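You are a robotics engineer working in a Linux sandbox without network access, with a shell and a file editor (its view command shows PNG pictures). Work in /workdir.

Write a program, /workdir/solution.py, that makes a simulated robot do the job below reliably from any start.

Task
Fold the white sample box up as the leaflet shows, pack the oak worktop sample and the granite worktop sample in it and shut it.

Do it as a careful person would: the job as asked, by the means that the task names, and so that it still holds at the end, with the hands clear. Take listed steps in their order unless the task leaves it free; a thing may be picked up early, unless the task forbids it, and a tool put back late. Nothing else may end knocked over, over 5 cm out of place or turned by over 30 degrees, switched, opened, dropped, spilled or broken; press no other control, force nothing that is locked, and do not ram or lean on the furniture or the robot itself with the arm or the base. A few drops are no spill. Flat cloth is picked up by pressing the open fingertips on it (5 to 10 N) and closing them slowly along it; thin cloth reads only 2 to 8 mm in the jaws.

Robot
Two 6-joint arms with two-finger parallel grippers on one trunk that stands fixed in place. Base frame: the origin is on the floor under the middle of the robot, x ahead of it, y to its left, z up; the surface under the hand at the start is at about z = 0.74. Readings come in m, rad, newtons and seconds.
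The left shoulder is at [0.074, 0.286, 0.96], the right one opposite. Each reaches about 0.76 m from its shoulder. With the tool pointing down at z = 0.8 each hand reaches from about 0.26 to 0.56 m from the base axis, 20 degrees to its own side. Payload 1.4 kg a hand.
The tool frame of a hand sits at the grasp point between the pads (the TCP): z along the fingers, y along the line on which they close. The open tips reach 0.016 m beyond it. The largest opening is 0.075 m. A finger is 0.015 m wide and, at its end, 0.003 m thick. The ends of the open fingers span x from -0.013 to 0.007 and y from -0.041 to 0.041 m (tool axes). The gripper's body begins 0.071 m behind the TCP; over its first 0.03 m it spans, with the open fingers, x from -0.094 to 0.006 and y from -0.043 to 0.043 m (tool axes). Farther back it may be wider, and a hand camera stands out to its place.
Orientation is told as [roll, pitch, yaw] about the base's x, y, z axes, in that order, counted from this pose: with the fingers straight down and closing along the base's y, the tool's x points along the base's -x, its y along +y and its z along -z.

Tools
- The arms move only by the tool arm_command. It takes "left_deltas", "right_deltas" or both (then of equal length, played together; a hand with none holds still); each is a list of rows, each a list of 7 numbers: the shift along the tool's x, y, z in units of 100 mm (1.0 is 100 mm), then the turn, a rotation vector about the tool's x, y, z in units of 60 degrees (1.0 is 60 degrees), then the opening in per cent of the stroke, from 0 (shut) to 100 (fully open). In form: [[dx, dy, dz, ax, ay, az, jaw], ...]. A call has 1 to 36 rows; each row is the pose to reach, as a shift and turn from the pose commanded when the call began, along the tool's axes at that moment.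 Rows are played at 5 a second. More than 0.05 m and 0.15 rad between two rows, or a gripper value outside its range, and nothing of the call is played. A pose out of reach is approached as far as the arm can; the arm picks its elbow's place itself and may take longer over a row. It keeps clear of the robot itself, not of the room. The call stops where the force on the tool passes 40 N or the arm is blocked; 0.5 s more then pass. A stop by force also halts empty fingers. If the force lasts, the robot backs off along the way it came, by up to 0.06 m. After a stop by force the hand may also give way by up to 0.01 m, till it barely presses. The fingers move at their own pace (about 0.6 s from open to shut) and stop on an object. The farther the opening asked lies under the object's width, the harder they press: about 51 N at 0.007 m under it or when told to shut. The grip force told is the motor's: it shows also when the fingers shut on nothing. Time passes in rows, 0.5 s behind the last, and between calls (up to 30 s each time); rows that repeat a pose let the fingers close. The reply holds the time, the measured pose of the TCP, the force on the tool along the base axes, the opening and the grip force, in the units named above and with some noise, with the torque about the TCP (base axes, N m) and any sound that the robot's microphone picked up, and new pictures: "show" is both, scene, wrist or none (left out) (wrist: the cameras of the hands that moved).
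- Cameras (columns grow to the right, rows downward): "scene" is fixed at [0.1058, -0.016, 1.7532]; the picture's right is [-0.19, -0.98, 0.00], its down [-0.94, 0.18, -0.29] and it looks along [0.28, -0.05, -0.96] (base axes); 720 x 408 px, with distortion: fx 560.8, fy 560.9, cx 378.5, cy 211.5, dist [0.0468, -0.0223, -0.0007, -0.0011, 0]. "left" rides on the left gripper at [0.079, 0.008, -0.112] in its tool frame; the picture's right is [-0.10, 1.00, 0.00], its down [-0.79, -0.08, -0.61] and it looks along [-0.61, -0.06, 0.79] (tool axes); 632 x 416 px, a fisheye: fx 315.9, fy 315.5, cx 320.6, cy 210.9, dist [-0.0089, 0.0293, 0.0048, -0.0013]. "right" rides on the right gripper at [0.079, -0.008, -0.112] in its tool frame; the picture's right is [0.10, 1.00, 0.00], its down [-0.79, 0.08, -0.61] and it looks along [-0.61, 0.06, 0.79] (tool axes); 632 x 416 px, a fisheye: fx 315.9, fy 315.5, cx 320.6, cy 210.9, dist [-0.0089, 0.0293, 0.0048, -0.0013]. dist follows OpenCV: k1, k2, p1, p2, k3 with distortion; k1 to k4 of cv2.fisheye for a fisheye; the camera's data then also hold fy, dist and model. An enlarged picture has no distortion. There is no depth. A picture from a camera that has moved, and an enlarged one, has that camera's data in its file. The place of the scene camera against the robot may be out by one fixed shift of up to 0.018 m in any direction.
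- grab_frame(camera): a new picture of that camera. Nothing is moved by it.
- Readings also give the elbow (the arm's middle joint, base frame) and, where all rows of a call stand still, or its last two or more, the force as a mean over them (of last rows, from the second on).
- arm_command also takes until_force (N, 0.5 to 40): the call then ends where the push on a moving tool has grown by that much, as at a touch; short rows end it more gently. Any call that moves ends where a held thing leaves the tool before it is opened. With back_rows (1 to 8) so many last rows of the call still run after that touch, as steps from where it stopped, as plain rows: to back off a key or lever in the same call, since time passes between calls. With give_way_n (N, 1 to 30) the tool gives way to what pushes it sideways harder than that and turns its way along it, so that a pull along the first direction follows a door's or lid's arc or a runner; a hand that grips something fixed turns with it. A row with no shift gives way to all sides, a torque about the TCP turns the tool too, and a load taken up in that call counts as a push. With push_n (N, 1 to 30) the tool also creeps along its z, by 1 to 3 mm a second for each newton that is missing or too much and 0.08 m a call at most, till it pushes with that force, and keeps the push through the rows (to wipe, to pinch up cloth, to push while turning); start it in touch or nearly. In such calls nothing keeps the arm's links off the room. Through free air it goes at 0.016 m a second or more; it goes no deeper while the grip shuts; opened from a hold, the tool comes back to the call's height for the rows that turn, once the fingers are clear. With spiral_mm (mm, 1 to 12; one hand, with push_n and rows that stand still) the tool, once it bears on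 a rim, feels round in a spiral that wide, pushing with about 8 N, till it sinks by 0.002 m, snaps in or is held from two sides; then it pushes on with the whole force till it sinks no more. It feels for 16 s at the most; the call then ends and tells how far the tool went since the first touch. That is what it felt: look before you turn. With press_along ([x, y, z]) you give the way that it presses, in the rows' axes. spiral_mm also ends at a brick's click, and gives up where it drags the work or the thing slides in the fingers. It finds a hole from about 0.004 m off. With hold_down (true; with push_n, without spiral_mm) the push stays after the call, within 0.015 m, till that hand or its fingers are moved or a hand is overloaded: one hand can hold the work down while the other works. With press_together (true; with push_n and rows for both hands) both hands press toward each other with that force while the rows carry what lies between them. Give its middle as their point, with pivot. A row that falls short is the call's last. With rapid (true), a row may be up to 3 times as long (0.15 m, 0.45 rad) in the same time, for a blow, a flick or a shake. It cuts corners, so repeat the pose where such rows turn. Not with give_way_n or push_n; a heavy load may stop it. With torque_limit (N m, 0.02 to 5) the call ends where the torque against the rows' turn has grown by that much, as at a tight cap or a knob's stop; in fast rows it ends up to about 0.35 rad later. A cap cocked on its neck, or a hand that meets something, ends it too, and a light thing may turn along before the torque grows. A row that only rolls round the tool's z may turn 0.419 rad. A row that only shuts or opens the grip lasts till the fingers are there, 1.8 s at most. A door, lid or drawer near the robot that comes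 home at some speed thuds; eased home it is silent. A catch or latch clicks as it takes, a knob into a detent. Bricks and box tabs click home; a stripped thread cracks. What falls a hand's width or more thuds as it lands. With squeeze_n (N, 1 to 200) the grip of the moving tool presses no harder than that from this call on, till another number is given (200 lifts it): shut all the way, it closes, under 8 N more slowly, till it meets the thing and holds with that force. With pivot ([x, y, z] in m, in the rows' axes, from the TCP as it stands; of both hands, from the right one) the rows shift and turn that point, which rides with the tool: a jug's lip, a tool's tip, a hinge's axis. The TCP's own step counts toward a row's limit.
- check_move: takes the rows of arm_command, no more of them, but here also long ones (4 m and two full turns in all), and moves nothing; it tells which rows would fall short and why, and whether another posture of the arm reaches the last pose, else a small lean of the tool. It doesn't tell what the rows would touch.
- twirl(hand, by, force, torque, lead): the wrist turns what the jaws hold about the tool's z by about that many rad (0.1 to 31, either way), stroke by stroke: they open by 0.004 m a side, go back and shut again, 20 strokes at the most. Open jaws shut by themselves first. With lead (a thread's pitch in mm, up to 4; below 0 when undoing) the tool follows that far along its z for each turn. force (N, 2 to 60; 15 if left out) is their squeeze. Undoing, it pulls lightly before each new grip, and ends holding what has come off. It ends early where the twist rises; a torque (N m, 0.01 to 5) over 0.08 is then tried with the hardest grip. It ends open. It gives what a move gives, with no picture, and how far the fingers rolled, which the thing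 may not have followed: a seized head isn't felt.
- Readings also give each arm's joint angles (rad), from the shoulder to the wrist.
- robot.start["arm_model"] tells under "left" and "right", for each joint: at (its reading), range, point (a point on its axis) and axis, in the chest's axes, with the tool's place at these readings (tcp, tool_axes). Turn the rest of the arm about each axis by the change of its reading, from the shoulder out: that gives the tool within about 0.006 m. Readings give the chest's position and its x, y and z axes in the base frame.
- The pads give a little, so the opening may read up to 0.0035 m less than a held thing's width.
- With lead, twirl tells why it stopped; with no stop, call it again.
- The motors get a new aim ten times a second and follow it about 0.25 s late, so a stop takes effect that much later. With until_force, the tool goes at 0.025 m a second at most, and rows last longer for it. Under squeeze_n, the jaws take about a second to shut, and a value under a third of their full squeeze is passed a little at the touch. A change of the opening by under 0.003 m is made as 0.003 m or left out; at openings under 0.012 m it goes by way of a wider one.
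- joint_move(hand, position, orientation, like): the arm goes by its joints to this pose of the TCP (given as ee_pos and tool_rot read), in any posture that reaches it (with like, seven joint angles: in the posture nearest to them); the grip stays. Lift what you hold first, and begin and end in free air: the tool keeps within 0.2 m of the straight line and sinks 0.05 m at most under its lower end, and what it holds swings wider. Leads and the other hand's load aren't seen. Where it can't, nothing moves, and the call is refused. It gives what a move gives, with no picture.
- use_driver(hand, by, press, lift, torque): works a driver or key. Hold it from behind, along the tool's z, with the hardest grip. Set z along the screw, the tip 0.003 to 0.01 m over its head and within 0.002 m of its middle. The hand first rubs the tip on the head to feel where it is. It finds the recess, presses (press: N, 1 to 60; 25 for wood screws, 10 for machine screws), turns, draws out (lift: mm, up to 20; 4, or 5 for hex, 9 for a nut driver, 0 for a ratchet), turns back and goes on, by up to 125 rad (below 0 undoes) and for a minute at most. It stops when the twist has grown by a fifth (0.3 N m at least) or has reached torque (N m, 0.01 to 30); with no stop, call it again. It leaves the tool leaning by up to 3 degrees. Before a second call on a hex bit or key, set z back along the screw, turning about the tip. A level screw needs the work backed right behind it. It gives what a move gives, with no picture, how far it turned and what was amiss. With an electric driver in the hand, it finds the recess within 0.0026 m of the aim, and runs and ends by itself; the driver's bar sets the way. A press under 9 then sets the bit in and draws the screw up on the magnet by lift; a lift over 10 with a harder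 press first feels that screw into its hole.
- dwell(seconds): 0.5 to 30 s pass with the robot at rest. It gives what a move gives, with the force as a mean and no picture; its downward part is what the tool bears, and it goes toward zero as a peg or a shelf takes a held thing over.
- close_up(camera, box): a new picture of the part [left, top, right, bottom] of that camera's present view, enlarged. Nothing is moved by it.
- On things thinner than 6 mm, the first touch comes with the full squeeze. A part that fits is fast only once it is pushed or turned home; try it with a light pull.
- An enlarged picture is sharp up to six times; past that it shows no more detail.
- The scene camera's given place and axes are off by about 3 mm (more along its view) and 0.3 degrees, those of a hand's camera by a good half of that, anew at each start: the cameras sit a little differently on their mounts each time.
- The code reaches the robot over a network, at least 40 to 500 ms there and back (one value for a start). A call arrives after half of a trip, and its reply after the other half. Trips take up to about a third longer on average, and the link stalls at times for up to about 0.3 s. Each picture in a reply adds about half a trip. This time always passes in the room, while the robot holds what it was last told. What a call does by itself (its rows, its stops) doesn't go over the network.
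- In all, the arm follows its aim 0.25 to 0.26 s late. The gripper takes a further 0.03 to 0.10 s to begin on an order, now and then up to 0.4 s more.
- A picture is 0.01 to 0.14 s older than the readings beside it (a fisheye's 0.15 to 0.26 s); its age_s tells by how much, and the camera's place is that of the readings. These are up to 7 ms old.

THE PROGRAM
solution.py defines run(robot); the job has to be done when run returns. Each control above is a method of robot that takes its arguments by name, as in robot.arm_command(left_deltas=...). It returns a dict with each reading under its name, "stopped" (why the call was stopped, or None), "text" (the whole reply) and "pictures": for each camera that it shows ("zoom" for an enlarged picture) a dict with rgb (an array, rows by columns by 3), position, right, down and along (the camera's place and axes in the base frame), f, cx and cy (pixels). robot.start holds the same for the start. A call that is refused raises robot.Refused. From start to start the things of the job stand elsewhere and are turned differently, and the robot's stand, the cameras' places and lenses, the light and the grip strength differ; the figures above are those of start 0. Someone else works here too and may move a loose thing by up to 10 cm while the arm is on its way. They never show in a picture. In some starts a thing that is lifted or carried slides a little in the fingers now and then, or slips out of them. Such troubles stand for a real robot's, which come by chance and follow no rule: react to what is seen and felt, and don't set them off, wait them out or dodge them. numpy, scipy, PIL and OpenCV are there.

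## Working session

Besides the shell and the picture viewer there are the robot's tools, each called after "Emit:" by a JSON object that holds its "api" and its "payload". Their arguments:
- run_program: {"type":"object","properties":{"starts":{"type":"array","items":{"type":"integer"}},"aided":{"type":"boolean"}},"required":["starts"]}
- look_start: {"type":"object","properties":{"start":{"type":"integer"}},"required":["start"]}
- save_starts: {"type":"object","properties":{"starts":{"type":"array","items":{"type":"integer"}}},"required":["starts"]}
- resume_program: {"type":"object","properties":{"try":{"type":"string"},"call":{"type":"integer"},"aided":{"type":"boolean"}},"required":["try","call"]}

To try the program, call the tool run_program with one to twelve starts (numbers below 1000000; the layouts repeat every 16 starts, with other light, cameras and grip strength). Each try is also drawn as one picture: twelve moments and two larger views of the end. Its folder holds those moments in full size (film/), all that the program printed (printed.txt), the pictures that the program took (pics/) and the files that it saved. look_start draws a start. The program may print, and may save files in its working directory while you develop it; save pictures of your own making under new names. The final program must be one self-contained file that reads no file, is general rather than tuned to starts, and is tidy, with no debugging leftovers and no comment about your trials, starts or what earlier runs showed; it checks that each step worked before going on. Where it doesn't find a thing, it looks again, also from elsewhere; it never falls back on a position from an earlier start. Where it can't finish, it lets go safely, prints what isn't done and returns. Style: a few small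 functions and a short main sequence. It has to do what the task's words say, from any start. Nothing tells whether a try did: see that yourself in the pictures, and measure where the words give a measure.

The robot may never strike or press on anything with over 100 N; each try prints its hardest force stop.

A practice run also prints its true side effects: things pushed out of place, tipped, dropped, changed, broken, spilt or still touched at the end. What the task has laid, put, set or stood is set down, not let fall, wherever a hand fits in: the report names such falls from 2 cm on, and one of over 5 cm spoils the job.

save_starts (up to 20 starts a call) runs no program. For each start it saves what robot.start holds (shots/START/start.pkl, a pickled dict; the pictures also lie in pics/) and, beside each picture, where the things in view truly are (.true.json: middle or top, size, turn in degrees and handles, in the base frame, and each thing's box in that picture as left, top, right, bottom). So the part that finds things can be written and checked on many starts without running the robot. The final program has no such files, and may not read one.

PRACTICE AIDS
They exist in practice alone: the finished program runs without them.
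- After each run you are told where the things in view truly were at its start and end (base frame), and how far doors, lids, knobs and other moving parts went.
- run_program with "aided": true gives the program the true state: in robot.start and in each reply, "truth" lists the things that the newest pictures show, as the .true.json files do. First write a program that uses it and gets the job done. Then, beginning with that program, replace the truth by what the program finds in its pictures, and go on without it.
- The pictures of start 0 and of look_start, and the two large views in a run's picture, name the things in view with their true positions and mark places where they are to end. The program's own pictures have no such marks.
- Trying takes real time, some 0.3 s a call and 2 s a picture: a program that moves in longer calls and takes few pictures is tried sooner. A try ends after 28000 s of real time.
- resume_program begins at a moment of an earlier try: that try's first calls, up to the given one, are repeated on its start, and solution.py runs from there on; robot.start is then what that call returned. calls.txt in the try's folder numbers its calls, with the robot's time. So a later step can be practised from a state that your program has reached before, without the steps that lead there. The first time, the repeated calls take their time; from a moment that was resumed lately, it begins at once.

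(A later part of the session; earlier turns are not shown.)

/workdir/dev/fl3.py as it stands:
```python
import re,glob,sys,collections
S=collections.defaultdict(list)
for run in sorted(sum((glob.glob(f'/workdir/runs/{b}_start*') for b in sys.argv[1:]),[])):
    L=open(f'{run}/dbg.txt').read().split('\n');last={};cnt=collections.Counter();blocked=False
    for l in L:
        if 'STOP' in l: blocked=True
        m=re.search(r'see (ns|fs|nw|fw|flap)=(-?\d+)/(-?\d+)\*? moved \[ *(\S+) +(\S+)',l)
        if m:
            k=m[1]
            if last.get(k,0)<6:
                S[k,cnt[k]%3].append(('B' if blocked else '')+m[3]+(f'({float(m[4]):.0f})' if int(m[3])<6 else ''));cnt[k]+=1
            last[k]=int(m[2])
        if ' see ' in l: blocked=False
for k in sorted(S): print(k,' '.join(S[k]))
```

```bash
cd /workdir; cat src/z_main.py src/e_plan.py; cat dev/mk.sh dev/h1.py dev/hooks.py
```

```text
# ------------------------------------------------------------------- the job

def ensure(rig, what, done, action, check, tries=4):
    """Repeat an action till a look shows that it has worked. If that takes long, every other look is from the side."""
    for attempt in range(tries):
        if done():
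            return
        try:
            action()
        except Setback as setback:
            print(f'{what}: {setback}; looking again')
            let_go(rig)
        rig.sidelong = attempt in range(tries // 3 + 1, tries, 2)
        check()
        rig.sidelong = False
    if not done():
        raise Unfinished(f'could not {what}')


def slide_box(rig):
    """Grip a standing side and slide the box to the work place."""
    def way():
        return [rig.box.shifted((work_place(rig).place - rig.box.place) * share) for share in np.linspace(0, 1, 4)]

    sides = [(name, PANELS[name].outward[0]) for name in ('near side', 'far side') if rig.box.angles[name] > 70]
    option = choose(option for (name, s), arm in itertools.product(sides, rig.arms)
                    for option in grip_options(arm, way(), name, [(122 * s, y) for y in (30, 0, 50, -30)], (-s, 0)))
    park(option.arm.other)
    take(option, {}, 38)
    path = [grip_goal(shape, *option.choice).but(rows=4) for shape in way()[1:]]
    option.arm.move(*path, Goal(rows=2), *letting_go(path[-1]))


def drag_blank(rig):
    """Press on the blank, which has no side to grip yet, and drag it a little towards or away from the robot."""
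    arm = rig.arms[int(rig.box.at(0, 60, 0)[1] < 0)]
    way = np.array([np.sign(work_place(rig).place[0] - rig.box.place[0]), 0, 0])
    park(arm.other)
    hold(arm, [(-30, 60, 3), (-50, 60, 3), (-50, 20, 3)], 16, arm.side * rig.box.lid_side)
    arm.move(arm.aim.moved(0.032 * way).but(push=arm.aim.push + 6 * way, rows=10), Goal(push=arm.aim.push, rows=3))
    lift_off(arm)
    inspect(rig, {})


def has_standing_side(box):
    return max(box.angles['near side'], box.angles['far side']) > 74


def tidy_up(rig):
    """Clear the samples out of the way and bring the box to the work place, once it can be gripped."""
    def placed():
        x, y, yaw = rig.box.place - work_place(rig).place
        return np.hypot(x, y) < 0.014 and abs(yaw) < 4.5

    if not has_standing_side(rig.box):
        return
    for name in list(rig.samples):
        ensure(rig, f'move the {name} sample aside', lambda: not in_the_way(rig, rig.samples[name]),
               lambda: carry_sample(rig, name, side_spots), lambda: find_samples(rig, [name]))
    ensure(rig, 'slide the box within reach', placed, lambda: slide_box(rig), lambda: inspect(rig, {}))


NUDGES = 0, -0.025, 0.025, -0.045, 0.045


def at_work_place(rig, action):
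    """Do an action with the box at the work place or, if it cannot be reached there, a little off it."""
    for _ in NUDGES:
        tidy_up(rig)
        try:
            return action()
        except OutOfReach as failure:
            rig.nudge = NUDGES[(NUDGES.index(rig.nudge) + 1) % len(NUDGES)]
            if not isinstance(failure, NoWay):
                raise
        let_go(rig)
        if not has_standing_side(rig.box):
            drag_blank(rig)
    raise NoWay('no way to reach it')


def fold(rig, what, action, least, ranges, *expected, tries=4, slack=0):
    """Repeat an action till the folds have their least angles; ranges tell what the folds may come to.

    Folds that come within the slack of these angles get three more tries and then pass.
    """
    def repeat(short, tries):
        ensure(rig, what, lambda: all(rig.box.angles[name] >= angle - short for name, angle in least.items()),
               lambda: at_work_place(rig, action), lambda: inspect(rig, ranges, *expected), tries)

    rig.nudge = 0
    repeat(slack, tries)
    with contextlib.suppress(Unfinished):
        repeat(0, 3)
    repeat(slack, tries)


def fold_up(rig, name):
    fold(rig, f'fold the {name} up', lambda: lever(rig, name), {name: CREASES[name.split()[-1]].least},
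         {name: (0, 110)}, *({name: angle} for angle in (15, 35, 60, 85)), tries=20, slack=6)


def fold_sides(rig):
    """Begin with the side that is easier to reach where the box happens to lie."""
    def trouble(where):
        try:
            return plan_stroke(rig, f'{where} side', 0).cost - rig.box.angles[f'{where} side']
        except NoWay:
            return np.inf

    def stand_up(name):
        with contextlib.suppress(NoWay):
            if rig.box.angles[name] > 36:
                return press_side(rig, name)
        lever(rig, name)

    for where in sorted(('near', 'far'), key=trouble):
        side, ears = f'{where} side', (f'{where} front ear', f'{where} back ear')
        fold_up(rig, side)
        fold(rig, f'stand the {side} upright', lambda: stand_up(side), {side: 85},
             {side: (10, 100), **dict.fromkeys(ears, (-36, 4))}, {side: 88, **dict.fromkeys(ears, -16)}, tries=7, slack=8)


def fold_ears(rig, end):
    for name in (f'near {end} ear', f'far {end} ear'):
        fold(rig, f'fold the {name} in', lambda: fold_ear(rig, name), {name: 79}, {name: (-30, 110)}, {name: 87}, slack=9)


def fold_front(rig):
    def rolled():
        return rig.box.angles['front'] > 74

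    def roll():
        if not rolled():
            fold_ears(rig, 'front')
            fold(rig, 'raise the front wall', lambda: crease_front(rig), {'front': 33, 'top': 33},
                 {'front': (0, 70), 'top': (0, 72)}, CURLED)
        at_work_place(rig, lambda: (lock_front if rolled() else roll_front)(rig))

    def look():
        inspect(rig, {'front': (10, 94), 'top': (10, 94)}, LOCKED, SPRUNG, CURLED)
        if rolled():
            rig.box = rig.box.folded(LOCKED)
        else:
            inspect(rig, {'inner': (0, 80), 'near front ear': (-30, 110), 'far front ear': (-30, 110)})

    ensure(rig, 'roll the front wall over and lock it', lambda: rig.clicked and rolled(), roll, look, 6)


def fold_box(rig):
    fold_sides(rig)
    fold_front(rig)
    fold_ears(rig, 'back')
    for name in ('near wing', 'far wing', 'flap'):
        rig.near_wing_due = name == 'near wing'
        fold_up(rig, name)
    ranges = {'back': (0, 70), 'lid': (-4, 30)}
    fold(rig, 'lift the lid', lambda: lift_lid(rig), {'back': 14}, ranges, {'back': 19})
    fold(rig, 'raise the back wall', lambda: raise_back(rig), {'back': 28}, ranges, {'back': 35})


def pack_samples(rig):
    def carry(name):
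        at_work_place(rig, lambda: carry_sample(rig, name, box_spots))

    for name in ('oak', 'granite'):
        ensure(rig, f'pack the {name} sample', lambda: name in rig.packed, lambda: carry(name),
               lambda: check_packing(rig, name), 6)


def shut_box(rig):
    """Shut the lid till it is seen to stay down and to hide the oak, as an open box has much the same outline."""
    def shut():
        return rig.box.angles['back'] > 74 and rig.box.angles['back'] + rig.box.angles['lid'] > 172

    def look():
        ranges, sprung = {'back': (10, 80), 'lid': (0, 80), 'flap': (-10, 100)}, {'back': 50, 'lid': 43, 'flap': 68}
        view = inspect(rig, {**ranges, 'back': (10, 94), 'lid': (0, 100)}, sprung, SHUT)
        if rig.box.angles['back'] > 74 and not shut():
            rig.box = rig.box.folded(SHUT)
            view = inspect(rig, {'lid': (60, 100)})
        inside = np.linalg.norm(PLAN - rig.box.centre[:2], axis=2) < 0.11
        if shut() and spot_sample('oak', view, inside, rig.box.folded(sprung))[0] > 0.55:
            rig.box = rig.box.folded(sprung)
            inspect(rig, ranges)

    ensure(rig, 'shut the lid', shut, lambda: at_work_place(rig, lambda: shut_lid(rig)), look, 6)


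def run(robot):
    rig = Rig(robot)
    try:
        survey(rig)
        find_samples(rig, ('oak', 'granite'))
        fold_box(rig)
        pack_samples(rig)
        shut_box(rig)
        print('The box is folded, packed and shut.')
    except (Unfinished, Setback) as trouble:
        print(f'Not finished: {trouble}.')
        let_go(rig)
    with contextlib.suppress(Setback):
        park(*rig.arms)
# ------------------------------------------------------- planning and travel

def obstacles(rig, angles=None, box=None, without=None):
    """Points on all that stands up from the table."""
    points = [(box or rig.box).folded(angles or {}).surface()] if rig.box else [np.empty((0, 3))]
    top = np.array(list(itertools.product(np.linspace(-0.5, 0.5, 7), np.linspace(-0.5, 0.5, 4), [1]))) * SAMPLE
    points += [top @ about(UP, yaw).T + [x, y, TABLE] for name, (x, y, yaw) in rig.samples.items() if name != without]
    points = np.vstack(points)
    return points[points[:, 2] > TABLE + 6 * MM]


def off_trunk(p, R):
    x, _, z = (np.vstack([PALM_CORNERS, TCP]) @ R.T + p).T
    return np.maximum(x - 0.163, z - 0.92).min()


def clearance(rig, p, R, points, blocks=PALM):
    """Distance of the hand from the table, what stands beside it, the trunk, the leaflet and the given points."""
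    x, y, z = (np.vstack([PALM_CORNERS, TCP]) @ R.T + p).T
    foot, right, left = rig.leaflet
    gaps = [z[:-1] - TABLE, off_trunk(p, R),
            np.maximum(np.minimum(y - rig.table_sides[-1], rig.table_sides[1] - y), z - TABLE - 0.16),
            np.max([foot + 0.3 * (z - TABLE) - x, right - y, y - left, z - TABLE - 0.27], axis=0)]
    if len(points):
        local = ((points - p) @ R)[:, None]
        gaps.append(np.maximum(blocks[:, :3] - local, local - blocks[:, 3:]).max(2))
    return min(gap.min() for gap in gaps)


def body(arm):
    """Balls that cover an arm where it is and where it is told to be."""
    told = inverse(arm.side, *arm.command[:2])
    return np.vstack([balls(arm.chain(q)) for q in (arm.joints(), told) if q is not None])


# A way to do an action: the arm, what else was chosen, its drawback and the poses
# that it passes, each as a goal with the points that the hand must keep off there.
Option = namedtuple('Option', 'arm choice cost stations')


def merit(option, busy):
    arm, room, gap, way = option.arm, 1, 1, None
    for goal, points in option.stations:
        q = arm.posture(goal.tcp, goal.R)
        room = min(room, joint_room(q))
        if room < 0.05:
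            return -np.inf
        way = abs(q - arm.joints()).max() if way is None else way
        gap = min(gap, clearance(arm.rig, goal.tcp, goal.R, points))
        if goal.push is not None:
            gap = min(gap, off_trunk(*forward(arm.side, q + arm.give(goal, q))[:2]))
        if busy is not None:
            gap = min(gap, 0.6 * apart(balls(arm.chain(q)), busy))
        if gap < 2 * MM:
            return -np.inf
    return min(room / 0.25, 1) + min(gap / 0.02, 1) - option.cost - 0.05 * way


def choose(options, busy=None):
    """The option that keeps best off the joint stops, the things about and the busy balls."""
    best, score = None, -np.inf
    for option in options:
        if 2 - option.cost > score and (value := merit(option, busy)) > score:
            best, score = option, value
    if best is None:
        raise NoWay('no way to reach it')
    return best._replace(cost=2 - score)


def sweep(option):
    """Balls that cover the arm at all stations of an option."""
    arm = option.arm
    return np.vstack([balls(arm.chain(arm.posture(goal.tcp, goal.R))) for goal, _ in option.stations])


def raised(arm, q, height):
    """A posture like q with the hand at least so high, drawn in if it has to be."""
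    p, R = arm.chain(q)[:2]
    inward = unit((shoulder(arm.side) - p) * [1, 1, 0])
    for back in (0, 0.03, 0.06, 0.1) if p[2] < height else ():
        high = arm.posture(p + inward * back + UP * (height - p[2]), R)
        if joint_room(high) > 0.02:
            return high
    return q


def leg(start, end):
    """Postures from one to another, with a pause at the end so that no corner is cut."""
    way = abs(end - start).max()
    return [*np.linspace(start, end, int(way / 0.08) + 2)[1:], end] if way else []


def route(arm, end):
    """Postures that lead to the end through free air, no higher than need be."""
    start, points, busy = arm.joints(), obstacles(arm.rig), body(arm.other)
    floor = min(arm.chain(start).p[2], arm.chain(end).p[2], TABLE + 0.1) - 0.025
    best = None
    for height in (0, 0.85, 0.9, 0.96, 1.02, 1.08):
        stops = [start, raised(arm, start, height), raised(arm, end, height), end]
        path = [q for a, b in zip(stops, stops[1:]) for q in leg(a, b)]
        gaps = [min(clearance(arm.rig, c.p, c.R, points, HAND), apart(balls(c), busy), c.p[2] - floor)
                for c in map(arm.chain, path)]
        lack = np.sum(np.maximum(0.02 - np.array(gaps), 0) ** 2)
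        if best is None or lack < 0.8 * best[0] - 1e-5:
            best = lack, path
    return best[1]


def travel(arm, goal):
    """Bring a free hand to a goal."""
    goal = goal.but(jaw=arm.command.jaw if goal.jaw is None else goal.jaw, push=np.zeros(3),
                    tip=TCP if goal.tip is None else goal.tip)
    arm.fix = np.zeros(6)
    end = arm.posture(goal.tcp, goal.R)
    if end is None:
        raise OutOfReach('a pose is out of reach')
    rows = [Command(*forward(arm.side, q)[:2], goal.jaw) for q in route(arm, end) or [end]]
    arm.rig.play({arm: rows}, squeeze_n=200)
    if abs(arm.joints() - end).max() > 0.035:
        arm.swing(end)
    arm.aim, arm.sense = goal, np.zeros(6)


EYE = np.array([79, 0, -112]) * MM
SIGHT = np.array([-sin(23), 0, cos(23)])
HEADINGS = 0, -30, -60, -90, 30


def berth(arm):
    """A pose out of the way, with the camera towards the middle of the table."""
    inward = unit([0.16, -0.36 * arm.side, 0])
    return Goal(np.array([0.27, 0.36 * arm.side, 0.97]), frame(inward * sin(25) - UP * cos(25), -inward), OPEN)


def parked(arm):
    return np.linalg.norm(arm.pose()[0] - berth(arm).point) < 0.025


def park(*arms):
    for arm in arms:
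        if not parked(arm):
            travel(arm, berth(arm))


def face(arm, target, distance=0.36, headings=HEADINGS):
    """Bring the camera to where it sees a place well; headings count outwards from straight ahead."""
    points, outward = obstacles(arm.rig), unit((target - shoulder(arm.side)) * [1, 1, 0])

    def options():
        for rank, heading in enumerate(headings):
            for lean in (0, 12, 24, 36):
                R = frame(outward * sin(lean) - UP * cos(lean), about(UP, heading * arm.side) @ [-1, 0, 0])
                goal = Goal(target - R @ (EYE + distance * SIGHT), R, OPEN, tip=TCP)
                yield Option(arm, goal, rank / 5 + lean / 60, [(goal, points), (goal.but(tip=3 * TIP), points)])

    travel(arm, choose(options(), body(arm.other)).choice)
    return arm.look()


cat /workdir/src/[a-z]_*.py /workdir/dev/hooks.py /workdir/dev/$1 > /workdir/solution.py
ASSIST=False


# ---- development hooks
import pickle, time, traceback, builtins
np.set_printoptions(precision=1, suppress=True, linewidth=200)
LOG=[];VIEWS=[];N=[0];TRUTH=[{},{}];RIG=[None];ASSIST=False;FROM=None;WATCH=();DBG=open('dbg.txt','w')
def note(*a): builtins.print(f'[{N[0]}]',*a,file=DBG,flush=True)
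def print(*a): note('!!',*a);('looking again' in a[0]) or builtins.print(f'[{N[0]}]',str(a[0])[:110])
TN={'left side':'near side','right side':'far side','left front ear':'near front ear','right front ear':'far front ear','left back ear':'near back ear','right back ear':'far back ear','front wall':'front','wall top':'top','inner wall':'inner','back wall':'back','lid':'lid','lid flap':'flap','left lid wing':'near wing','right lid wing':'far wing'}
def tr(r):
    T=r['truth'] if isinstance(r['truth'],list) else r['truth']['things']
    return {t['name'].replace('white sample box','box').replace('box ',''):t for t in T}
def tangles(T,side):
    A={TN[k]:t['now'] for k,t in T.items() if k in TN}
    return A if side>0 else {k.replace('near','X').replace('far','near').replace('X','far'):v for k,v in A.items()}
def ab(k): return ''.join(w[0] for w in k.split()) if ' ' in k else k
def plain(x):
    if isinstance(x,tuple) and hasattr(x,'_fields'): return ('NT',type(x).__name__,tuple(x))
    return x
def state(rig):
    return pickle.dumps(([{k:plain(v) for k,v in vars(a).items() if k!='rig'} for a in rig.arms],{k:np.packbits(v) if k=='bare' else v for k,v in vars(rig).items() if k not in('robot','arms','last','box')},None if rig.box is None else (rig.box.place,rig.box.angles),{k:v for k,v in rig.last.items() if k not in('pictures','arm_model','truth')}))
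def restore(robot,run,n):
    log=pickle.load(open(f'/workdir/runs/{run}/log.pkl','rb'));arms,d,box,last=pickle.loads(log[n])
    assert abs(last['time_s']-robot.start['time_s'])<25,(last['time_s'],robot.start['time_s'])
    st=robot.start;robot.start=last;rig=Rig(robot);robot.start=st;d['bare']=np.unpackbits(d['bare'])[:rig.bare.size].reshape(rig.bare.shape)>0;vars(rig).update(d);rig.box=box and Box(*box[0],box[1])
    for a,v in zip(rig.arms,arms): vars(a).update({k:globals()[x[1]](*x[2]) if isinstance(x,tuple) and len(x)==3 and isinstance(x[0],str) else x for k,x in v.items()})
    LOG[:]=log[:n];N[0]=n;return rig
def stack(): return [f.name for f in traceback.extract_stack()]
_call=Rig.call
def call(self,tool,**kw):
    LOG.append(state(self));RIG[0]=self
    try: r=_call(self,tool,**kw)
    except Setback: LOG.pop();raise
    N[0]+=1
    if r.get('stopped'): note('STOP',r['stopped'][:90],stack()[-5:-2])
    if 'out of reach' in r['text']: note([l[:150] for l in r['text'].split('\n') if 'out of reach' in l])
    if re.search('heard',r['text']): note(re.findall('heard.{0,30}',r['text']))
    if tool=='joint_move': note('swing')
    if tool=='grab_frame' and 'truth' in r: TRUTH[:]=[{**TRUTH[0],**tr(r)},tr(r)]
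    return r
Rig.call=call
_play=Rig.play
def play(self,paths,**kw):
    try: _play(self,paths,**kw)
    finally:
        S=stack()
        if set(S)&set(WATCH) and 'travel' not in S:
            for a in paths: where(a,[s for s in S if s not in('play','move')][-2])
            if 'truth' in self.last: peek(self)
Rig.play=play
_look=Arm.look
def look(self):
    v=_look(self);b=self.rig.box;v.n=N[0]
    VIEWS.append(dict(n=N[0],hand=self.name,lens=v.lens,jpg=cv2.imencode('.png',v.rgb)[1],mounted=v.mounted,pivot=v.pivot,free=np.packbits(v.free),joints=v.joints,mount=v.mount,box=b and (b.place,dict(b.angles)),truth=TRUTH[-1],tag=stack()[-6:-2]));v.rec=VIEWS[-1];return v
Arm.look=look
def err(rig):
    b=TRUTH[0].get('box')
    if not b or not rig.box: return ''
    return f"err {(rig.box.place[:2]-b['centre'][:2])*1e3} {(rig.box.place[2]-b['yaw']+90)%180-90:.1f}"
def where(arm,tag='',tip=None):
    tip=(arm.aim.tip if arm.aim else TCP) if tip is None else tip;p,R=arm.pose(tip);B=arm.rig.box
    note(f"   {tag} {arm.name[0]} {B.axes.T@(p-B.centre)*1e3}"+(f" aim {B.axes.T@(arm.aim.point-B.centre)*1e3}" if arm.aim else '')+f" F {B.axes.T@arm.rig.last[arm.name+'_force']} o {arm.opening():.1f}")
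def peek(rig,tag=''):
    old=tangles(TRUTH[0],rig.box.lid_side);rig.call('grab_frame',camera='scene')
    note(f'   peek {tag}',err(rig),' '.join(f"{ab(k)}={t}" for k,t in tangles(TRUTH[1],rig.box.lid_side).items() if abs(t-(old.get(k) or 0))>1))
_align=align
def align(arm,steady=False):
    rig=arm.rig;b=rig.box
    try: _align(arm,steady)
    finally:
        d=(rig.box.place-b.place)*[1e3,1e3,1];e=arm.fix*[1e3,1e3,1e3,57,57,57]
        if WATCH or abs(np.r_[d[:2],e[:3]]).max()>3.5 or abs(d[2])>1.2 or not arm.fix.any(): note(' align',stack()[-3],arm.name[0],d,e,err(rig))
_best=best_fit
def best_fit(guesses,views,ranges):
    b=_best(guesses,views,ranges);views[0].rec.update(ranges=ranges,guesses=[(g.place,g.angles) for g in guesses]);AG[0]=b and [f'{agreement(b,v):.2f}' for v in views];return b
AG=[0]
_inspect=inspect
def inspect(rig,ranges,*expected):
    b=rig.box;view=_inspect(rig,ranges,*expected);A=tangles(TRUTH[0],b.lid_side);now=rig.box.angles
    note('see',' '.join(f"{ab(k)}={now[k]:.0f}"+(f"/{A[k]:.0f}" if k in A else '')+('*' if abs(now[k]-A.get(k,now[k]))>4 else '') for k in NAMES if k in ranges or abs(now[k]-A.get(k,now[k]))>4),'moved',(rig.box.place-b.place)*[1e3,1e3,1],err(rig),*(AG[0] or ()))
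    if ASSIST: rig.box=rig.box.folded({k:A[k] for k in A if abs(now[k]-A[k])>5 and k in ranges})
    return view
_sight=sight_samples
def sight_samples(rig,view,names):
    f=_sight(rig,view,names)
    for n in names:
        t=TRUTH[1].get(n+' worktop sample');p=rig.samples.get(n)
        note(n,(p*[1e3,1e3,1] if n in f else 'none'),t and (f"err {(p[:2]-t['centre'][:2])*1e3} {(p[2]-t['yaw']+90)%180-90:.0f}" if n in f else t['centre']))
    return f
_choose=choose
def choose(options,busy=None):
    who=stack()[-3];o=_choose(options,busy)
    if WATCH and who!='face': note(' plan',who,o.arm.name,str(o.choice)[-60:],round(2-o.cost,2))
    return o
def main(rig):
    if rig.box is None: survey(rig);note('survey',err(rig),rig.table_edge,rig.table_sides,rig.leaflet)
    if not rig.samples: find_samples(rig,('oak','granite'))
    fold_box(rig);pack_samples(rig);shut_box(rig);print('done');park(*rig.arms)
def run(robot):
    rig=restore(robot,*FROM) if FROM else Rig(robot);t=time.time()
    try: main(rig)
    except (Unfinished,Setback) as e: print('END '+str(e));note([f.name for f in traceback.extract_tb(e.__traceback__)][2:])
    except Exception: print('CRASH');note(traceback.format_exc()[-1500:])
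    note('real',round(time.time()-t));LOG.append(state(rig));pickle.dump(LOG,open('log.pkl','wb'));pickle.dump(VIEWS,open('views.pkl','wb'))
def wall(arm,tag=''):
    rig=arm.rig;B=rig.box;p,R=arm.pose(TIP);F=B.axes.T@rig.last[arm.name+'_force'];g=rig.last[arm.name+'_grasp_force'];o=arm.opening()
    rig.call('grab_frame',camera='scene');A=tangles(TRUTH[0],B.lid_side);f,t,i=A['front'],A['top'],A['inner']
    note(f"{tag} {f:.1f}/{t:.1f}/{i:.1f} y={49*sin(f-90)+6.8*sin(t+f-90)+50*sin(270-f-t-i):.1f} o={o:.1f} g={g:.0f} p={B.axes.T@(p-B.centre)*1e3} F={F.round()}")
    return t
def stepwise(names,angles,every=1):
    _move=Arm.move
    def move(self,*goals,**kw):
        S=stack()
        if S[-3] not in names: return _move(self,*goals,**kw)
        for k in range(0,len(goals),every):
            _move(self,*goals[k:k+every],**kw);rig=self.rig;B=rig.box;o=self.opening();L=rig.last
            P=[B.axes.T@(self.pose(TIP+[0,s*o/2e3,0])[0]-B.centre)*1e3 for s in ((1,-1) if o>8 else (0,))];F=B.axes.T@L[self.name+'_force'];g=L[self.name+'_grasp_force']
            rig.call('grab_frame',camera='scene');A=tangles(TRUTH[0],B.lid_side);b=TRUTH[0]['box']
            note(self.name[0],k,*(p.round().astype(int) for p in P),f'o{o:.0f} g{g:.0f}',F.round().astype(int),*(f'{ab(a)}={A.get(a)}' for a in angles),(np.array(b['centre'][:2])*1e3).astype(int),b['yaw'])
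    Arm.move=move
```

```bash
cd /workdir; cat src/a_base.py src/d_arm.py; cat dev/h2.py; ls runs | tail -5; ls runs/143_start17
```

```text
"""Fold the sample box up, pack the two worktop samples in it and shut it.

Base-frame lengths are metres and angles of the card are degrees. Places on the box
are millimetres in its own frame: x across it, away from the robot, y towards the
lid, z up from the table. Jaw openings are millimetres.
"""
import contextlib
import functools
import itertools
import re
from collections import namedtuple

import cv2
import numpy as np
from scipy.ndimage import map_coordinates, maximum_filter1d
from scipy.optimize import least_squares
from scipy.spatial.transform import Rotation

MM = 1e-3
TABLE = 0.74
UP = np.array([0.0, 0.0, 1.0])
DOWN = np.diag([-1.0, 1.0, -1.0])
TCP = np.zeros(3)
TIP = np.array([-3, 0, 16]) * MM
OPEN = 75


class Setback(Exception):
    """An action did not go as meant; it may be tried again after a new look."""


class OutOfReach(Setback):
    """A pose of an action cannot be reached."""


class NoWay(OutOfReach):
    """No pose of the arms was found for an action; nothing has been touched."""


class Unfinished(Exception):
    """A step of the job could not be done."""


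# ------------------------------------------------------------------ geometry

def sin(degrees):
    return np.sin(np.radians(degrees))


def cos(degrees):
    return np.cos(np.radians(degrees))


def unit(v):
    return np.asarray(v, float) / np.linalg.norm(v, axis=-1, keepdims=True)


def rotation(vector):
    return Rotation.from_rotvec(vector).as_matrix()


def about(axis, degrees):
    return rotation(np.asarray(axis, float) * np.radians(degrees))


def rotation_vector(R):
    return Rotation.from_matrix(R).as_rotvec()


def frame(z, x):
    """Tool axes with the fingers along z and the x axis as near to x as can be."""
    z = unit(z)
    y = unit(np.cross(z, x))
    return np.c_[np.cross(y, z), y, z]


# ---------------------------------------------------------------- kinematics

LINKS = np.array([[20, 0, 0], [0, 0, 264], [245, 0, 60], [74, 0, 0], [35, 0, 0]]) * MM
JOINT_AXES = np.eye(3)[[2, 1, 1, 1, 2, 0]]
FLANGE = np.array([[0, 0, 1.0], [0, 1, 0], [-1, 0, 0]])
LOWER = np.array([-2.5, -1.536, -1.536, -1.536, -1.536, -2.059])
UPPER = np.array([2.5, 2.059, 1.483, 1.536, 1.536, 2.059])
STIFFNESS = np.array([80, 80, 80, 10, 10, 10.0])
STICTION = np.array([4, 11, 11, 6, 6, 7]) * 1e-3
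Chain = namedtuple('Chain', 'p R points axes')


def shoulder(side):
    return np.array([0.06, 0.3 * side, 0.96])


def forward(side, q):
    """The tool's pose, with a point and the axis of every joint."""
    turns = rotation(JOINT_AXES * q[:, None])
    R, points, axes = turns[0], [shoulder(side)], [UP]
    for link, axis, turn in zip(LINKS, JOINT_AXES[1:], turns[1:]):
        points.append(points[-1] + R @ link)
        axes.append(R @ axis)
        R = R @ turn
    return Chain(points[-1] + R @ [0.1313, 0, -0.044], R @ FLANGE, np.array(points), np.array(axes))


def inverse(side, p, R):
    """Joint angles for a tool pose, or None if the arm is too short."""
    wrist = p - 0.044 * R[:, 0] - 0.1663 * R[:, 2] - shoulder(side)
    q1 = np.arctan2(wrist[1], wrist[0])
    pitch, q5, q6 = Rotation.from_matrix(rotation(-q1 * UP) @ R @ FLANGE.T).as_euler('YZX')
    pitch += 2 * np.pi * (pitch < -1.5)
    r = np.hypot(*wrist[:2]) - 0.02 - 0.074 * np.cos(pitch)
    z = wrist[2] + 0.074 * np.sin(pitch)
    upper, fore = np.linalg.norm(LINKS[1:3], axis=1)
    bend = (r * r + z * z - upper ** 2 - fore ** 2) / (2 * upper * fore)
    if abs(bend) > 1:
        return None
    q2 = np.arctan2(r, z) - np.arctan2(fore * np.sqrt(1 - bend ** 2), upper + fore * bend)
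    q3 = np.arccos(bend) - np.arctan2(0.245, 0.06)
    return np.array([q1, q2, q3, pitch - q2 - q3, q5, q6])


def jacobian(chain, point):
    return np.cross(chain.axes, point - chain.points).T


def joint_room(q):
    """How far a posture is from the joint stops and from a stretched elbow."""
    return -1 if q is None else min((q - LOWER).min(), (UPPER - q).min(), 0.4 * (q[2] + 1.33))


# The hand as balls and as blocks, in its tool frame.
BALLS = np.array([[-5, 0, 0, 20], [-20, 0, -40, 35], [-15, 0, -100, 45], [-70, 0, -100, 45],
                  [-44, 0, -130, 58], [-44, 0, -190, 45], [79, 0, -115, 32], [30, 0, -120, 30]]) * MM
PALM = np.array([[-94, -43, -101, 6, 43, -71], [-85, -62, -145, 0, 62, -101],
                 [55, -24, -145, 103, 24, -100], [-80, -38, -240, -8, 38, -145]]) * MM
HAND = np.vstack([PALM, np.array([[-15, -43, -25, 7, 43, 16], [-45, -60, -71, 7, 60, -25]]) * MM])


def corners(blocks):
    return np.array([c for b in blocks for c in itertools.product(*b.reshape(2, 3).T)])


PALM_CORNERS = corners(PALM)


def balls(chain):
    """Hand, wrist and forearm as rows of centre and radius."""
    hand = np.c_[BALLS[:, :3] @ chain.R.T + chain.p, BALLS[:, 3]]
    forearm = np.c_[np.linspace(chain.points[3], chain.points[2], 6), np.full(6, 0.042)]
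    return np.vstack([hand, forearm, np.r_[chain.points[4] + 0.06 * chain.axes[4], 0.04]])


def apart(A, B):
    return (np.linalg.norm(A[:, None, :3] - B[:, :3], axis=2) - A[:, None, 3] - B[:, 3]).min()


# ------------------------------------------------------------------ the arms

class Goal(namedtuple('Goal', 'point R jaw push rows tip', defaults=(None, None, None, None, 1, None))):
    """A place for a point of the tool (tip), the tool's axes, the opening, the force to press
    with and the least number of rows. What is left out stays as it was, but a push ends."""

    @property
    def tcp(self):
        return self.point - self.R @ self.tip

    def but(self, **changes):
        return self._replace(**changes)

    def moved(self, shift):
        return self.but(point=self.point + shift)

    def up(self, height):
        return self.moved(UP * height)

    def back(self, distance):
        return self.moved(-self.R[:, 2] * distance)


Command = namedtuple('Command', 'p R jaw')


def tool_axes(angles):
    return Rotation.from_euler('xyz', angles).as_matrix() @ DOWN


class Arm:
    """One arm, with the corrections that make its readings agree with its camera."""

    def __init__(self, rig, name):
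        self.rig, self.name, self.side = rig, name, 1 if name == 'left' else -1
        self.calibration = np.zeros(18)     # joint offsets, shift and turn of the base, and of the camera
        self.fix = np.zeros(6)              # shift and turn that hold near the present pose
        self.sense = np.zeros(6)            # the way each joint last moved
        self.command = Command(*self.reading(), OPEN)
        self.aim, self.in_doubt = None, False

    @property
    def other(self):
        return next(arm for arm in self.rig.arms if arm is not self)

    def reading(self):
        return np.array(self.rig.last[self.name + '_ee_pos']), tool_axes(self.rig.last[self.name + '_tool_rot'])

    def opening(self):
        return self.rig.last[self.name + '_opening'] / MM

    def joints(self):
        q = inverse(self.side, *self.reading())
        if q is None:
            a, s = self.rig.last[self.name + '_joint angles'], self.side
            q = np.array([-s * a[0], a[1], a[3] - np.pi / 2, a[4], s * (a[5] - np.pi / 2), -s * a[6]])
        return q

    def chain(self, q=None):
        return true_chain(self.side, self.calibration, self.joints() if q is None else q)

    def pose(self, tip=TCP):
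        chain = self.chain()
        R = rotation(self.fix[3:]) @ chain.R
        return chain.p + self.fix[:3] + R @ tip, R

    def posture(self, p, R):
        """The joint readings at which the tool truly has this pose, or None."""
        base, level = shoulder(self.side), rotation(-self.calibration[9:12])
        q = inverse(self.side, base + level @ (p - self.fix[:3] - self.calibration[6:9] - base),
                    level @ rotation(-self.fix[3:]) @ R)
        return q - self.calibration[:6] if q is not None and joint_room(q - self.calibration[:6]) > 0 else None

    def strength(self, goal):
        """About the hardest that the tool can press down at a goal."""
        q = self.posture(goal.tcp, goal.R)
        if q is None:
            return 0
        J = jacobian(self.chain(q), goal.tcp)
        return 0.185 / np.linalg.norm(J / STIFFNESS @ J[2])

    def give(self, goal, q):
        """How far the soft joints must be sent past a posture for the tool to press as a goal says."""
        chain = forward(self.side, q)
        give = goal.push @ jacobian(chain, chain.p + chain.R @ goal.tip) / STIFFNESS
        return give * min(1, 0.185 / (1e-9 + np.linalg.norm(forward(self.side, q + give).p - chain.p)))

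    def command_for(self, goal, previous):
        """The pose to ask for so that the tool gets to a goal in spite of friction and load, and its posture."""
        q = self.posture(goal.tcp, goal.R)
        if q is None:
            raise OutOfReach('a pose is out of reach')
        self.sense = np.where(abs(q - previous) > 3e-4, np.clip((q - previous) / 0.002, -1, 1), self.sense)
        return Command(*forward(self.side, q + STICTION * self.sense + self.give(goal, q))[:2], goal.jaw), q

    def rows(self, *goals):
        start = self.aim or Goal(*self.pose(), self.command.jaw, np.zeros(3), 1, TCP)
        rows, q = [], self.joints()
        for goal in goals:
            kept = start.but(push=np.zeros(3))
            goal = Goal(*(old if new is None else new for old, new in zip(kept, goal)))
            turn = rotation_vector(goal.R @ start.R.T)
            count = int(np.ceil(max(goal.rows, np.linalg.norm(goal.point - start.point) / 0.02,
                                    np.linalg.norm(turn) / 0.1, np.linalg.norm(goal.push - start.push) / 5) - 1e-6))
            for share in np.arange(1, count + 1) / count:
                between = Goal(*(a + (b - a) * share for a, b in zip(start, goal)))
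                command, q = self.command_for(between.but(R=rotation(turn * share) @ start.R), q)
                rows.append(command)
            start = goal
        self.aim = start
        return rows

    def move(self, *goals, **options):
        self.rig.play({self: self.rows(*goals)}, **options)

    def relax(self):
        """Take the place that the hand has got to as its aim; returns a goal that ends its push."""
        push = self.aim.push if self.aim else np.zeros(3)
        self.aim = Goal(*self.pose(), self.command.jaw, push, 1, TCP)
        return self.aim.but(push=None, jaw=None, rows=3)

    def swing(self, q):
        """Go to a posture by the joints."""
        p, R = forward(self.side, q)[:2]
        like = [-self.side * q[0], q[1], 0, q[2] + np.pi / 2, q[3], self.side * q[4] + np.pi / 2, -self.side * q[5]]
        self.rig.call('joint_move', hand=self.name, position=p.tolist(), like=[float(a) for a in like],
                      orientation=Rotation.from_matrix(R @ DOWN).as_euler('xyz').tolist())
        self.command = Command(p, R, self.command.jaw)

    def outline(self):
        """Clouds of points whose hulls cover the fingers and the rest of the hand."""
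        p, R = self.pose()
        fingers = [(FINGER + [0, self.opening() * MM / 2, 0]) * [1, s, 1] for s in (1, -1)]
        return [points @ R.T + p for points in fingers + [corners(block[None]) for block in PALM]]

    def camera(self, picture):
        """Place and axes of the camera in the tool frame, as the robot tells them."""
        p, R = self.reading()
        return R.T @ (picture['position'] - p), R.T @ np.c_[picture['right'], picture['down'], picture['along']]

    def look(self):
        picture = self.rig.call('grab_frame', camera=self.name)['pictures'][self.name]
        self.fix = np.zeros(6)
        mount = self.camera(picture)
        eye, axes, pivot = true_camera(self.side, self.calibration, self.joints(), mount)
        view = View(picture, eye, axes, pivot, self.outline()[:3] + self.other.outline())
        view.joints, view.mount = self.joints(), mount
        return view


def true_chain(side, calibration, q):
    chain, base, tilt = forward(side, q + calibration[:6]), shoulder(side), rotation(calibration[9:12])
    points = (np.vstack([chain.p, chain.points]) - base) @ tilt.T + base + calibration[6:9]
    return Chain(points[0], tilt @ chain.R, points[1:], chain.axes @ tilt.T)


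def true_camera(side, calibration, q, mount):
    p, R = true_chain(side, calibration, q)[:2]
    return p + R @ (mount[0] + calibration[12:15]), R @ rotation(calibration[15:]) @ mount[1], p


def short_steps(start, rows):
    """Rows (a command for each arm) cut up so that none is too long for the robot."""
    steps = []
    for row in rows:
        turns = [rotation_vector(b.R @ a.R.T) for a, b in zip(start, row)]
        count = int(np.ceil(max(1, *(np.linalg.norm(b.p - a.p) / 0.048 for a, b in zip(start, row)),
                                *(np.linalg.norm(turn) / 0.145 for turn in turns))))
        steps += [[Command(a.p + (b.p - a.p) * share, rotation(turn * share) @ a.R, b.jaw)
                   for a, b, turn in zip(start, row, turns)] for share in np.arange(1, count + 1) / count]
        start = row
    return steps


def delta(start, to):
    shift, turn = start.R.T @ (to.p - start.p) * 10, rotation_vector(start.R.T @ to.R) * 3 / np.pi
    return [*shift.tolist(), *turn.tolist(), float(np.clip(100 * to.jaw / OPEN, 0, 100))]


class Rig:
    """The robot, and what is known of the things on the table."""

    def __init__(self, robot):
        self.robot, self.last = robot, robot.start
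        self.arms = Arm(self, 'left'), Arm(self, 'right')
        self.box = None
        self.samples, self.packed = {}, {}
        self.table_edge, self.table_sides, self.leaflet = 0.1, {-1: -0.5, 1: 0.5}, (0.52, -0.5, 0.5)
        self.bare = np.zeros(PLAN.shape[:2], bool)
        self.clicked, self.near_wing_due, self.sidelong, self.nudge = False, False, False, 0
        self.flat_strokes = dict.fromkeys(NAMES, 0)

    @property
    def lid_arm(self):
        return self.arms[self.box.lid_side < 0]

    @property
    def front_arm(self):
        return self.lid_arm.other

    def call(self, tool, **arguments):
        try:
            reply = getattr(self.robot, tool)(**arguments)
        except self.robot.Refused as refusal:
            raise Setback(f'refused: {refusal}') from None
        if 'left_ee_pos' in reply:
            self.last = reply
        self.clicked |= bool(re.search(r'heard.*click', reply['text']))
        return reply

    def play(self, paths, pressing=False, carrying=False, **options):
        """Play the arms' rows together. A stop is a setback unless the hand is meant to press hard."""
        todo = [[paths[arm][min(i, len(paths[arm]) - 1)] if arm in paths else arm.command for arm in self.arms]
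                for i in range(max(map(len, paths.values())))]
        moving, slips = list(paths), 0
        while todo:
            rows = short_steps([arm.command for arm in self.arms], todo)
            now, todo = rows[:36], rows[36:]
            deltas = {arm.name + '_deltas': [delta(arm.command, row[k]) for row in now]
                      for k, arm in enumerate(self.arms) if arm in moving}
            reply = self.call('arm_command', show='none', **deltas, **options)
            stop, short = reply['stopped'] or '', 'out of reach' in reply['text']
            for arm, command in zip(self.arms, now[-1]):
                halted = stop or short and arm in moving
                arm.command = Command(*arm.reading(), command.jaw) if halted else command
            if 'left the tool' in stop and not carrying and slips < 4:
                todo = rows[max(0, int(re.search(r'row (\d+)', stop)[1]) - 2):]
                moving, slips, options = self.arms, slips + 1, {}
            elif stop or short:
                for arm in self.arms if stop else moving:
                    arm.aim = None
                if pressing:
                    return
                raise Setback(stop) if stop else OutOfReach('a pose is out of reach')


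CANDS=[('143_start17',121),('143_start30',130)];WATCH=();ASSIST=False
_run=run
def run(robot):
    global FROM
    def gap(c): return np.abs(np.array(pickle.loads(pickle.load(open(f'/workdir/runs/{c[0]}/log.pkl','rb'))[c[1]])[3]['right_ee_pos'])-robot.start['right_ee_pos']).sum()
    FROM=min(CANDS,key=gap);_run(robot)
def state_line(arm,name):
    rig=arm.rig;B=rig.box;p,Rm=arm.pose();o=arm.opening();w=B.way(*PANELS[name].outward,0);h=PANELS[name].hinge
    t=[p+Rm@finger(Rm,s*w,o) for s in (-1,1)];F=np.array(rig.last[arm.name+'_force']);g=rig.last[arm.name+'_grasp_force']
    rig.call('grab_frame',camera='scene');A=tangles(TRUTH[0],B.lid_side)
    return f"[in {(t[0]-B.centre)@w*1e3-h:.0f} dz{(t[1][2]-t[0][2])*1e3:.1f} o{o:.0f} g{g:.0f} F{F@w:.0f},{F[2]:.0f} a={A[name]} x{TRUTH[0]['box']['centre'][0]*1e3:.0f}]"





def probe(rig,name,dip=-3.5,push=8,squeeze=12,N=26,more=2):
    crease=CREASES[name.split()[-1]];inset,last,path=stroke_path(crease,0);inset+=more
    arm,choice=plan_stroke(rig,name,0)[:2];choice=(inset,*choice[1:]);outward=rig.box.way(*PANELS[name].outward,0);press=-22*UP;inward=-outward*4
    def pose(lean,opening): return stroke_goal(rig.box,name,*choice,lean,opening)
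    park(arm.other);travel(arm,pose(dip,OPEN).up(0.065).but(jaw=OPEN));align(arm)
    arm.move(*touch_down(pose(dip,OPEN),13),Goal(push=-20*UP,rows=3))
    opening=inset+crease.length+1.5
    def g(lean,rows,push=press+inward): return pose(lean,opening).but(jaw=opening-22,push=push,rows=rows)
    arm.move(pose(dip,opening).but(push=press+inward,rows=2),g(dip,6),g(0,8),Goal(push=-20*UP),squeeze_n=9);note(choice,state_line(arm,name))
    hard=-N*UP-outward*push
    arm.move(g(1,3,hard),*(g(lean,rows,hard) for lean,rows in zip(range(5,36,5),(3,4,4,3,2,2,2))),Goal(push=hard),pose(35,opening).but(jaw=opening,push=press,rows=2),
        pose(35,OPEN).but(jaw=OPEN,push=0.6*press,rows=2),Goal(push=0.3*press,rows=2),Goal(rows=2),pose(35,OPEN).up(0.03),pose(17,OPEN).up(0.065),squeeze_n=squeeze)
    rig.call('grab_frame',camera='scene');return tangles(TRUTH[0],rig.box.lid_side)[name],TRUTH[0]['box']['centre']
def main(rig):
    for kw in ({},dict(push=11),dict(squeeze=16),dict(push=11,squeeze=9)):
        try:
            a=probe(rig,'far side',**kw);note(kw,a)
            if a[0]>5: break
        except Setback as e: note(kw,'setback',str(e)[:60]);let_go(rig)
155_start17
156_start30
157_start30
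158_start17
159_start30
calls.txt
dbg.txt
film
film.png
log.pkl
pics
printed.txt
solution.py
views.pkl
```

```bash
cd /workdir; sed -n '/^def plan_stroke/,/^def hold_lid/p' runs/143_start17/solution.py; grep -n "FLAT_STROKES =" runs/143_start17/solution.py; cd dev; python3 fl3.py 142 143; sed -n '/^def work_place/,/^def /p' ../src/*.py
```

```text
def plan_stroke(rig, name, start):
    """Choose how to do a stroke. It needs the table under the inner finger, and no table edge in the outer one's way."""
    crease, outward = CREASES[name.split()[-1]], rig.box.way(*PANELS[name].outward, 0)
    inset, _, path = stroke_path(crease, start)
    clouds = [obstacles(rig, {name: angle}) for angle in (start, path[3][0], path[7][0], path[-1][0])]

    def options():
        for stand, skew, flip in itertools.product(crease.stands, (0, -10, 10, -20, 20, -30, 30), (1, -1)):
            pose = functools.partial(stroke_goal, rig.box, name, inset, stand, skew, flip)
            first = pose(FLAT_DIP * (start < 6), OPEN)
            inner = (first.point[0] - rig.table_edge) / MM
            if inner < 25 or start < 6 and 0 < inner + (inset + crease.length) * outward[0] < 21:
                continue
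            pressed = [goal.but(push=STROKE_PRESS) for goal in (first, *(pose(*path[k][1:]) for k in (3, 7, -1)))]
            free = first.up(0.065), pose(STROKE_LEAN, OPEN).up(0.03), pose(STROKE_LEAN / 2, OPEN).up(0.065)
            stations = [(goal, clouds[0]) for goal in free] + list(zip(pressed, clouds))
            for arm in rig.arms:
                cost = max(0, 22 - arm.strength(pressed[2])) / 10 + abs(skew) / 60 + abs(stand - crease.stands[0]) / 400
                yield Option(arm, (inset, stand, skew, flip), cost, stations)

    return choose(options())


def lever(rig, name):
    """Fold a panel on by one stroke.

    A flat one is first lifted by friction on its edge. Too little push lets the edge slip
    and too much drags the box, so the push is varied from try to try.
    """
    crease, start = CREASES[name.split()[-1]], max(0, rig.box.angles[name])
    inset, last, path = stroke_path(crease, start)
    arm, choice = plan_stroke(rig, name, start)[:2]
    flat, outward = start < 6, rig.box.way(*PANELS[name].outward, 0)
    press, inward, pinch = STROKE_PRESS, -2 * outward, 0 if last else 8

    def pose(lean, opening):
        return stroke_goal(rig.box, name, *choice, lean, opening)

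    if flat:
        inward, pinch = -outward * ((4, 5.5, 2.5)[rig.flat_strokes[name] % 3] - outward[0]), 22
        rig.flat_strokes[name] += 1
    park(arm.other)
    travel(arm, pose(FLAT_DIP * flat, OPEN).up(0.065).but(jaw=OPEN))
    align(arm)
    arm.move(*touch_down(pose(FLAT_DIP * flat, OPEN), 13), Goal(push=press, rows=3))
    opening = min(OPEN, inset + crease.length * cos(start) + 1.5)
    goals = [pose(lean, gap).but(jaw=gap - pinch, push=press + inward * (1 + (angle > 110)), rows=1 + flat)
             for angle, lean, gap in ((start, 0, opening), *path[1:])]
    if flat:
        arm.move(pose(FLAT_DIP, opening).but(push=press + inward, rows=2), goals[0].but(R=None, rows=6),
                 goals[0].but(rows=8), *(goal.but(rows=4) for goal in goals[1:4]), squeeze_n=12)
        goals = goals[4:]
    free = pose(STROKE_LEAN, OPEN).but(jaw=OPEN)
    goals += [Goal(push=press + inward, rows=6 if last else 3),
              pose(*path[7][1:]).but(jaw=path[7][2], push=press, rows=3), free.but(push=0.6 * press, rows=4),
              Goal(push=0.3 * press, rows=2), Goal(rows=2), free.up(0.03), pose(STROKE_LEAN / 2, OPEN).up(0.065)]
    arm.move(*goals, squeeze_n=24 if last else 9)


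def hold_lid(rig, busy=None, steady=False):
('flap', 0) 22 23 24 20 13 20 25 24 21 24 24 23 23 6 24 25 23 24 20 26
('flap', 1) 25
('fs', 0) 5(-5) 0(2) 11 2(-2) 2(-4) 0(3) 10 9 4(2) B13 2(1) 2(2) 7 B0(-2) B0(-2) B0(-1) B7 10 11 B4(1) 2(2) 0(1) 0(1) 0(2) B1(-4) 16 11 12 0(-2) 11 1(4) B8
('fs', 1) 18 B1(-2) B5(-2) B4(-8) 1(3) B6 6 B5(-3) B0(-5) B0(-4) B1(-3) B9 17 B0(-3) B0(-2) B0(-3) B5(0) B0(-4) B4(-5)
('fs', 2) 5(-1) 12 6 11 11 B0(-0) B0(-1) B4(-0) 0(2) 0(2) 0(2) 16 0(-0) 5(3)
('fw', 0) 11 10 11 5(-6) 10 5(0) 13 11 5(-3) 12 B13 14 11 0(0) 12 13 12 12 15 3(-2) 12
('fw', 1) 17 16 0(-2) 4(-4)
('fw', 2) 4(-0) 10
('ns', 0) 0(-0) B0(13) 19 18 17 14 15 18 17 18 18 0(3) 0(-0) 17 12 18 18 20 6 15 16 19 12 13 15 20
('ns', 1) 7 18 0(3) 0(4)
('ns', 2) 0(-1) 0(-2)
('nw', 0) 0(0) 24 0(-3) 20 12 0(-3) 0(-2) 0(-0) 0(-3) 23 20 14 21 0(-6) 3(-5) 22 22 24 26 B21 22 22 24 13 20 21
('nw', 1) 21 10 0(-2) 1(-0) 0(-2) 0(-2) 0(-2) 23
('nw', 2) 0(-2) 0(-1) 0(-2) 0(-5) 0(-4)
def work_place(rig):
    """The box at the place where both hands can best work on it."""
    edge, foot, side = rig.table_edge, rig.leaflet[0], rig.box.lid_side
    room = 0.182 if rig.box.angles['near side'] > 70 else 0.15
    x = min(np.interp(edge, (0.3, 0.32, 0.36), (0.395, 0.41, 0.425)), foot - room)
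    if rig.near_wing_due:
        x = max(0.395, edge + 0.11)
    return Box(np.clip(x + rig.nudge, edge + 0.055, foot - 0.14), -0.035 * side, 90 - 87 * side, rig.box.angles)


def in_the_way(rig, place, margin=0):
```

```bash
cd /workdir/dev; cat sub.py dry.sh; cat dry.py | head -80
```

```text
def sub(f,a,b,n=1):
    f=f if f.startswith('/') else '/workdir/src/'+f;s=open(f).read(); assert s.count(a)>=1,(f,a); open(f,'w').write(s.replace(a,b) if n==0 else s.replace(a,b,n))
def cut(f,a,b,new):
    f=f if f.startswith('/') else '/workdir/src/'+f;s=open(f).read();i=s.index(a);j=s.index(b,i+1) if b else len(s);open(f,'w').write(s[:i]+new+s[j:])
cd /workdir/dev; (python3 t2.py 'range(0,8)' > /tmp/a.txt &  python3 t2.py 'range(8,16)' > /tmp/b.txt; wait); cat /tmp/a.txt /tmp/b.txt | sed "s/'//g; s/oak>\[0.3[3-7], -*0.0[0-9]\], granite>\[0.4[0-9], -*0.0[0-9]\]//" | cut -c1-260cat: dry.py: No such file or directory
```

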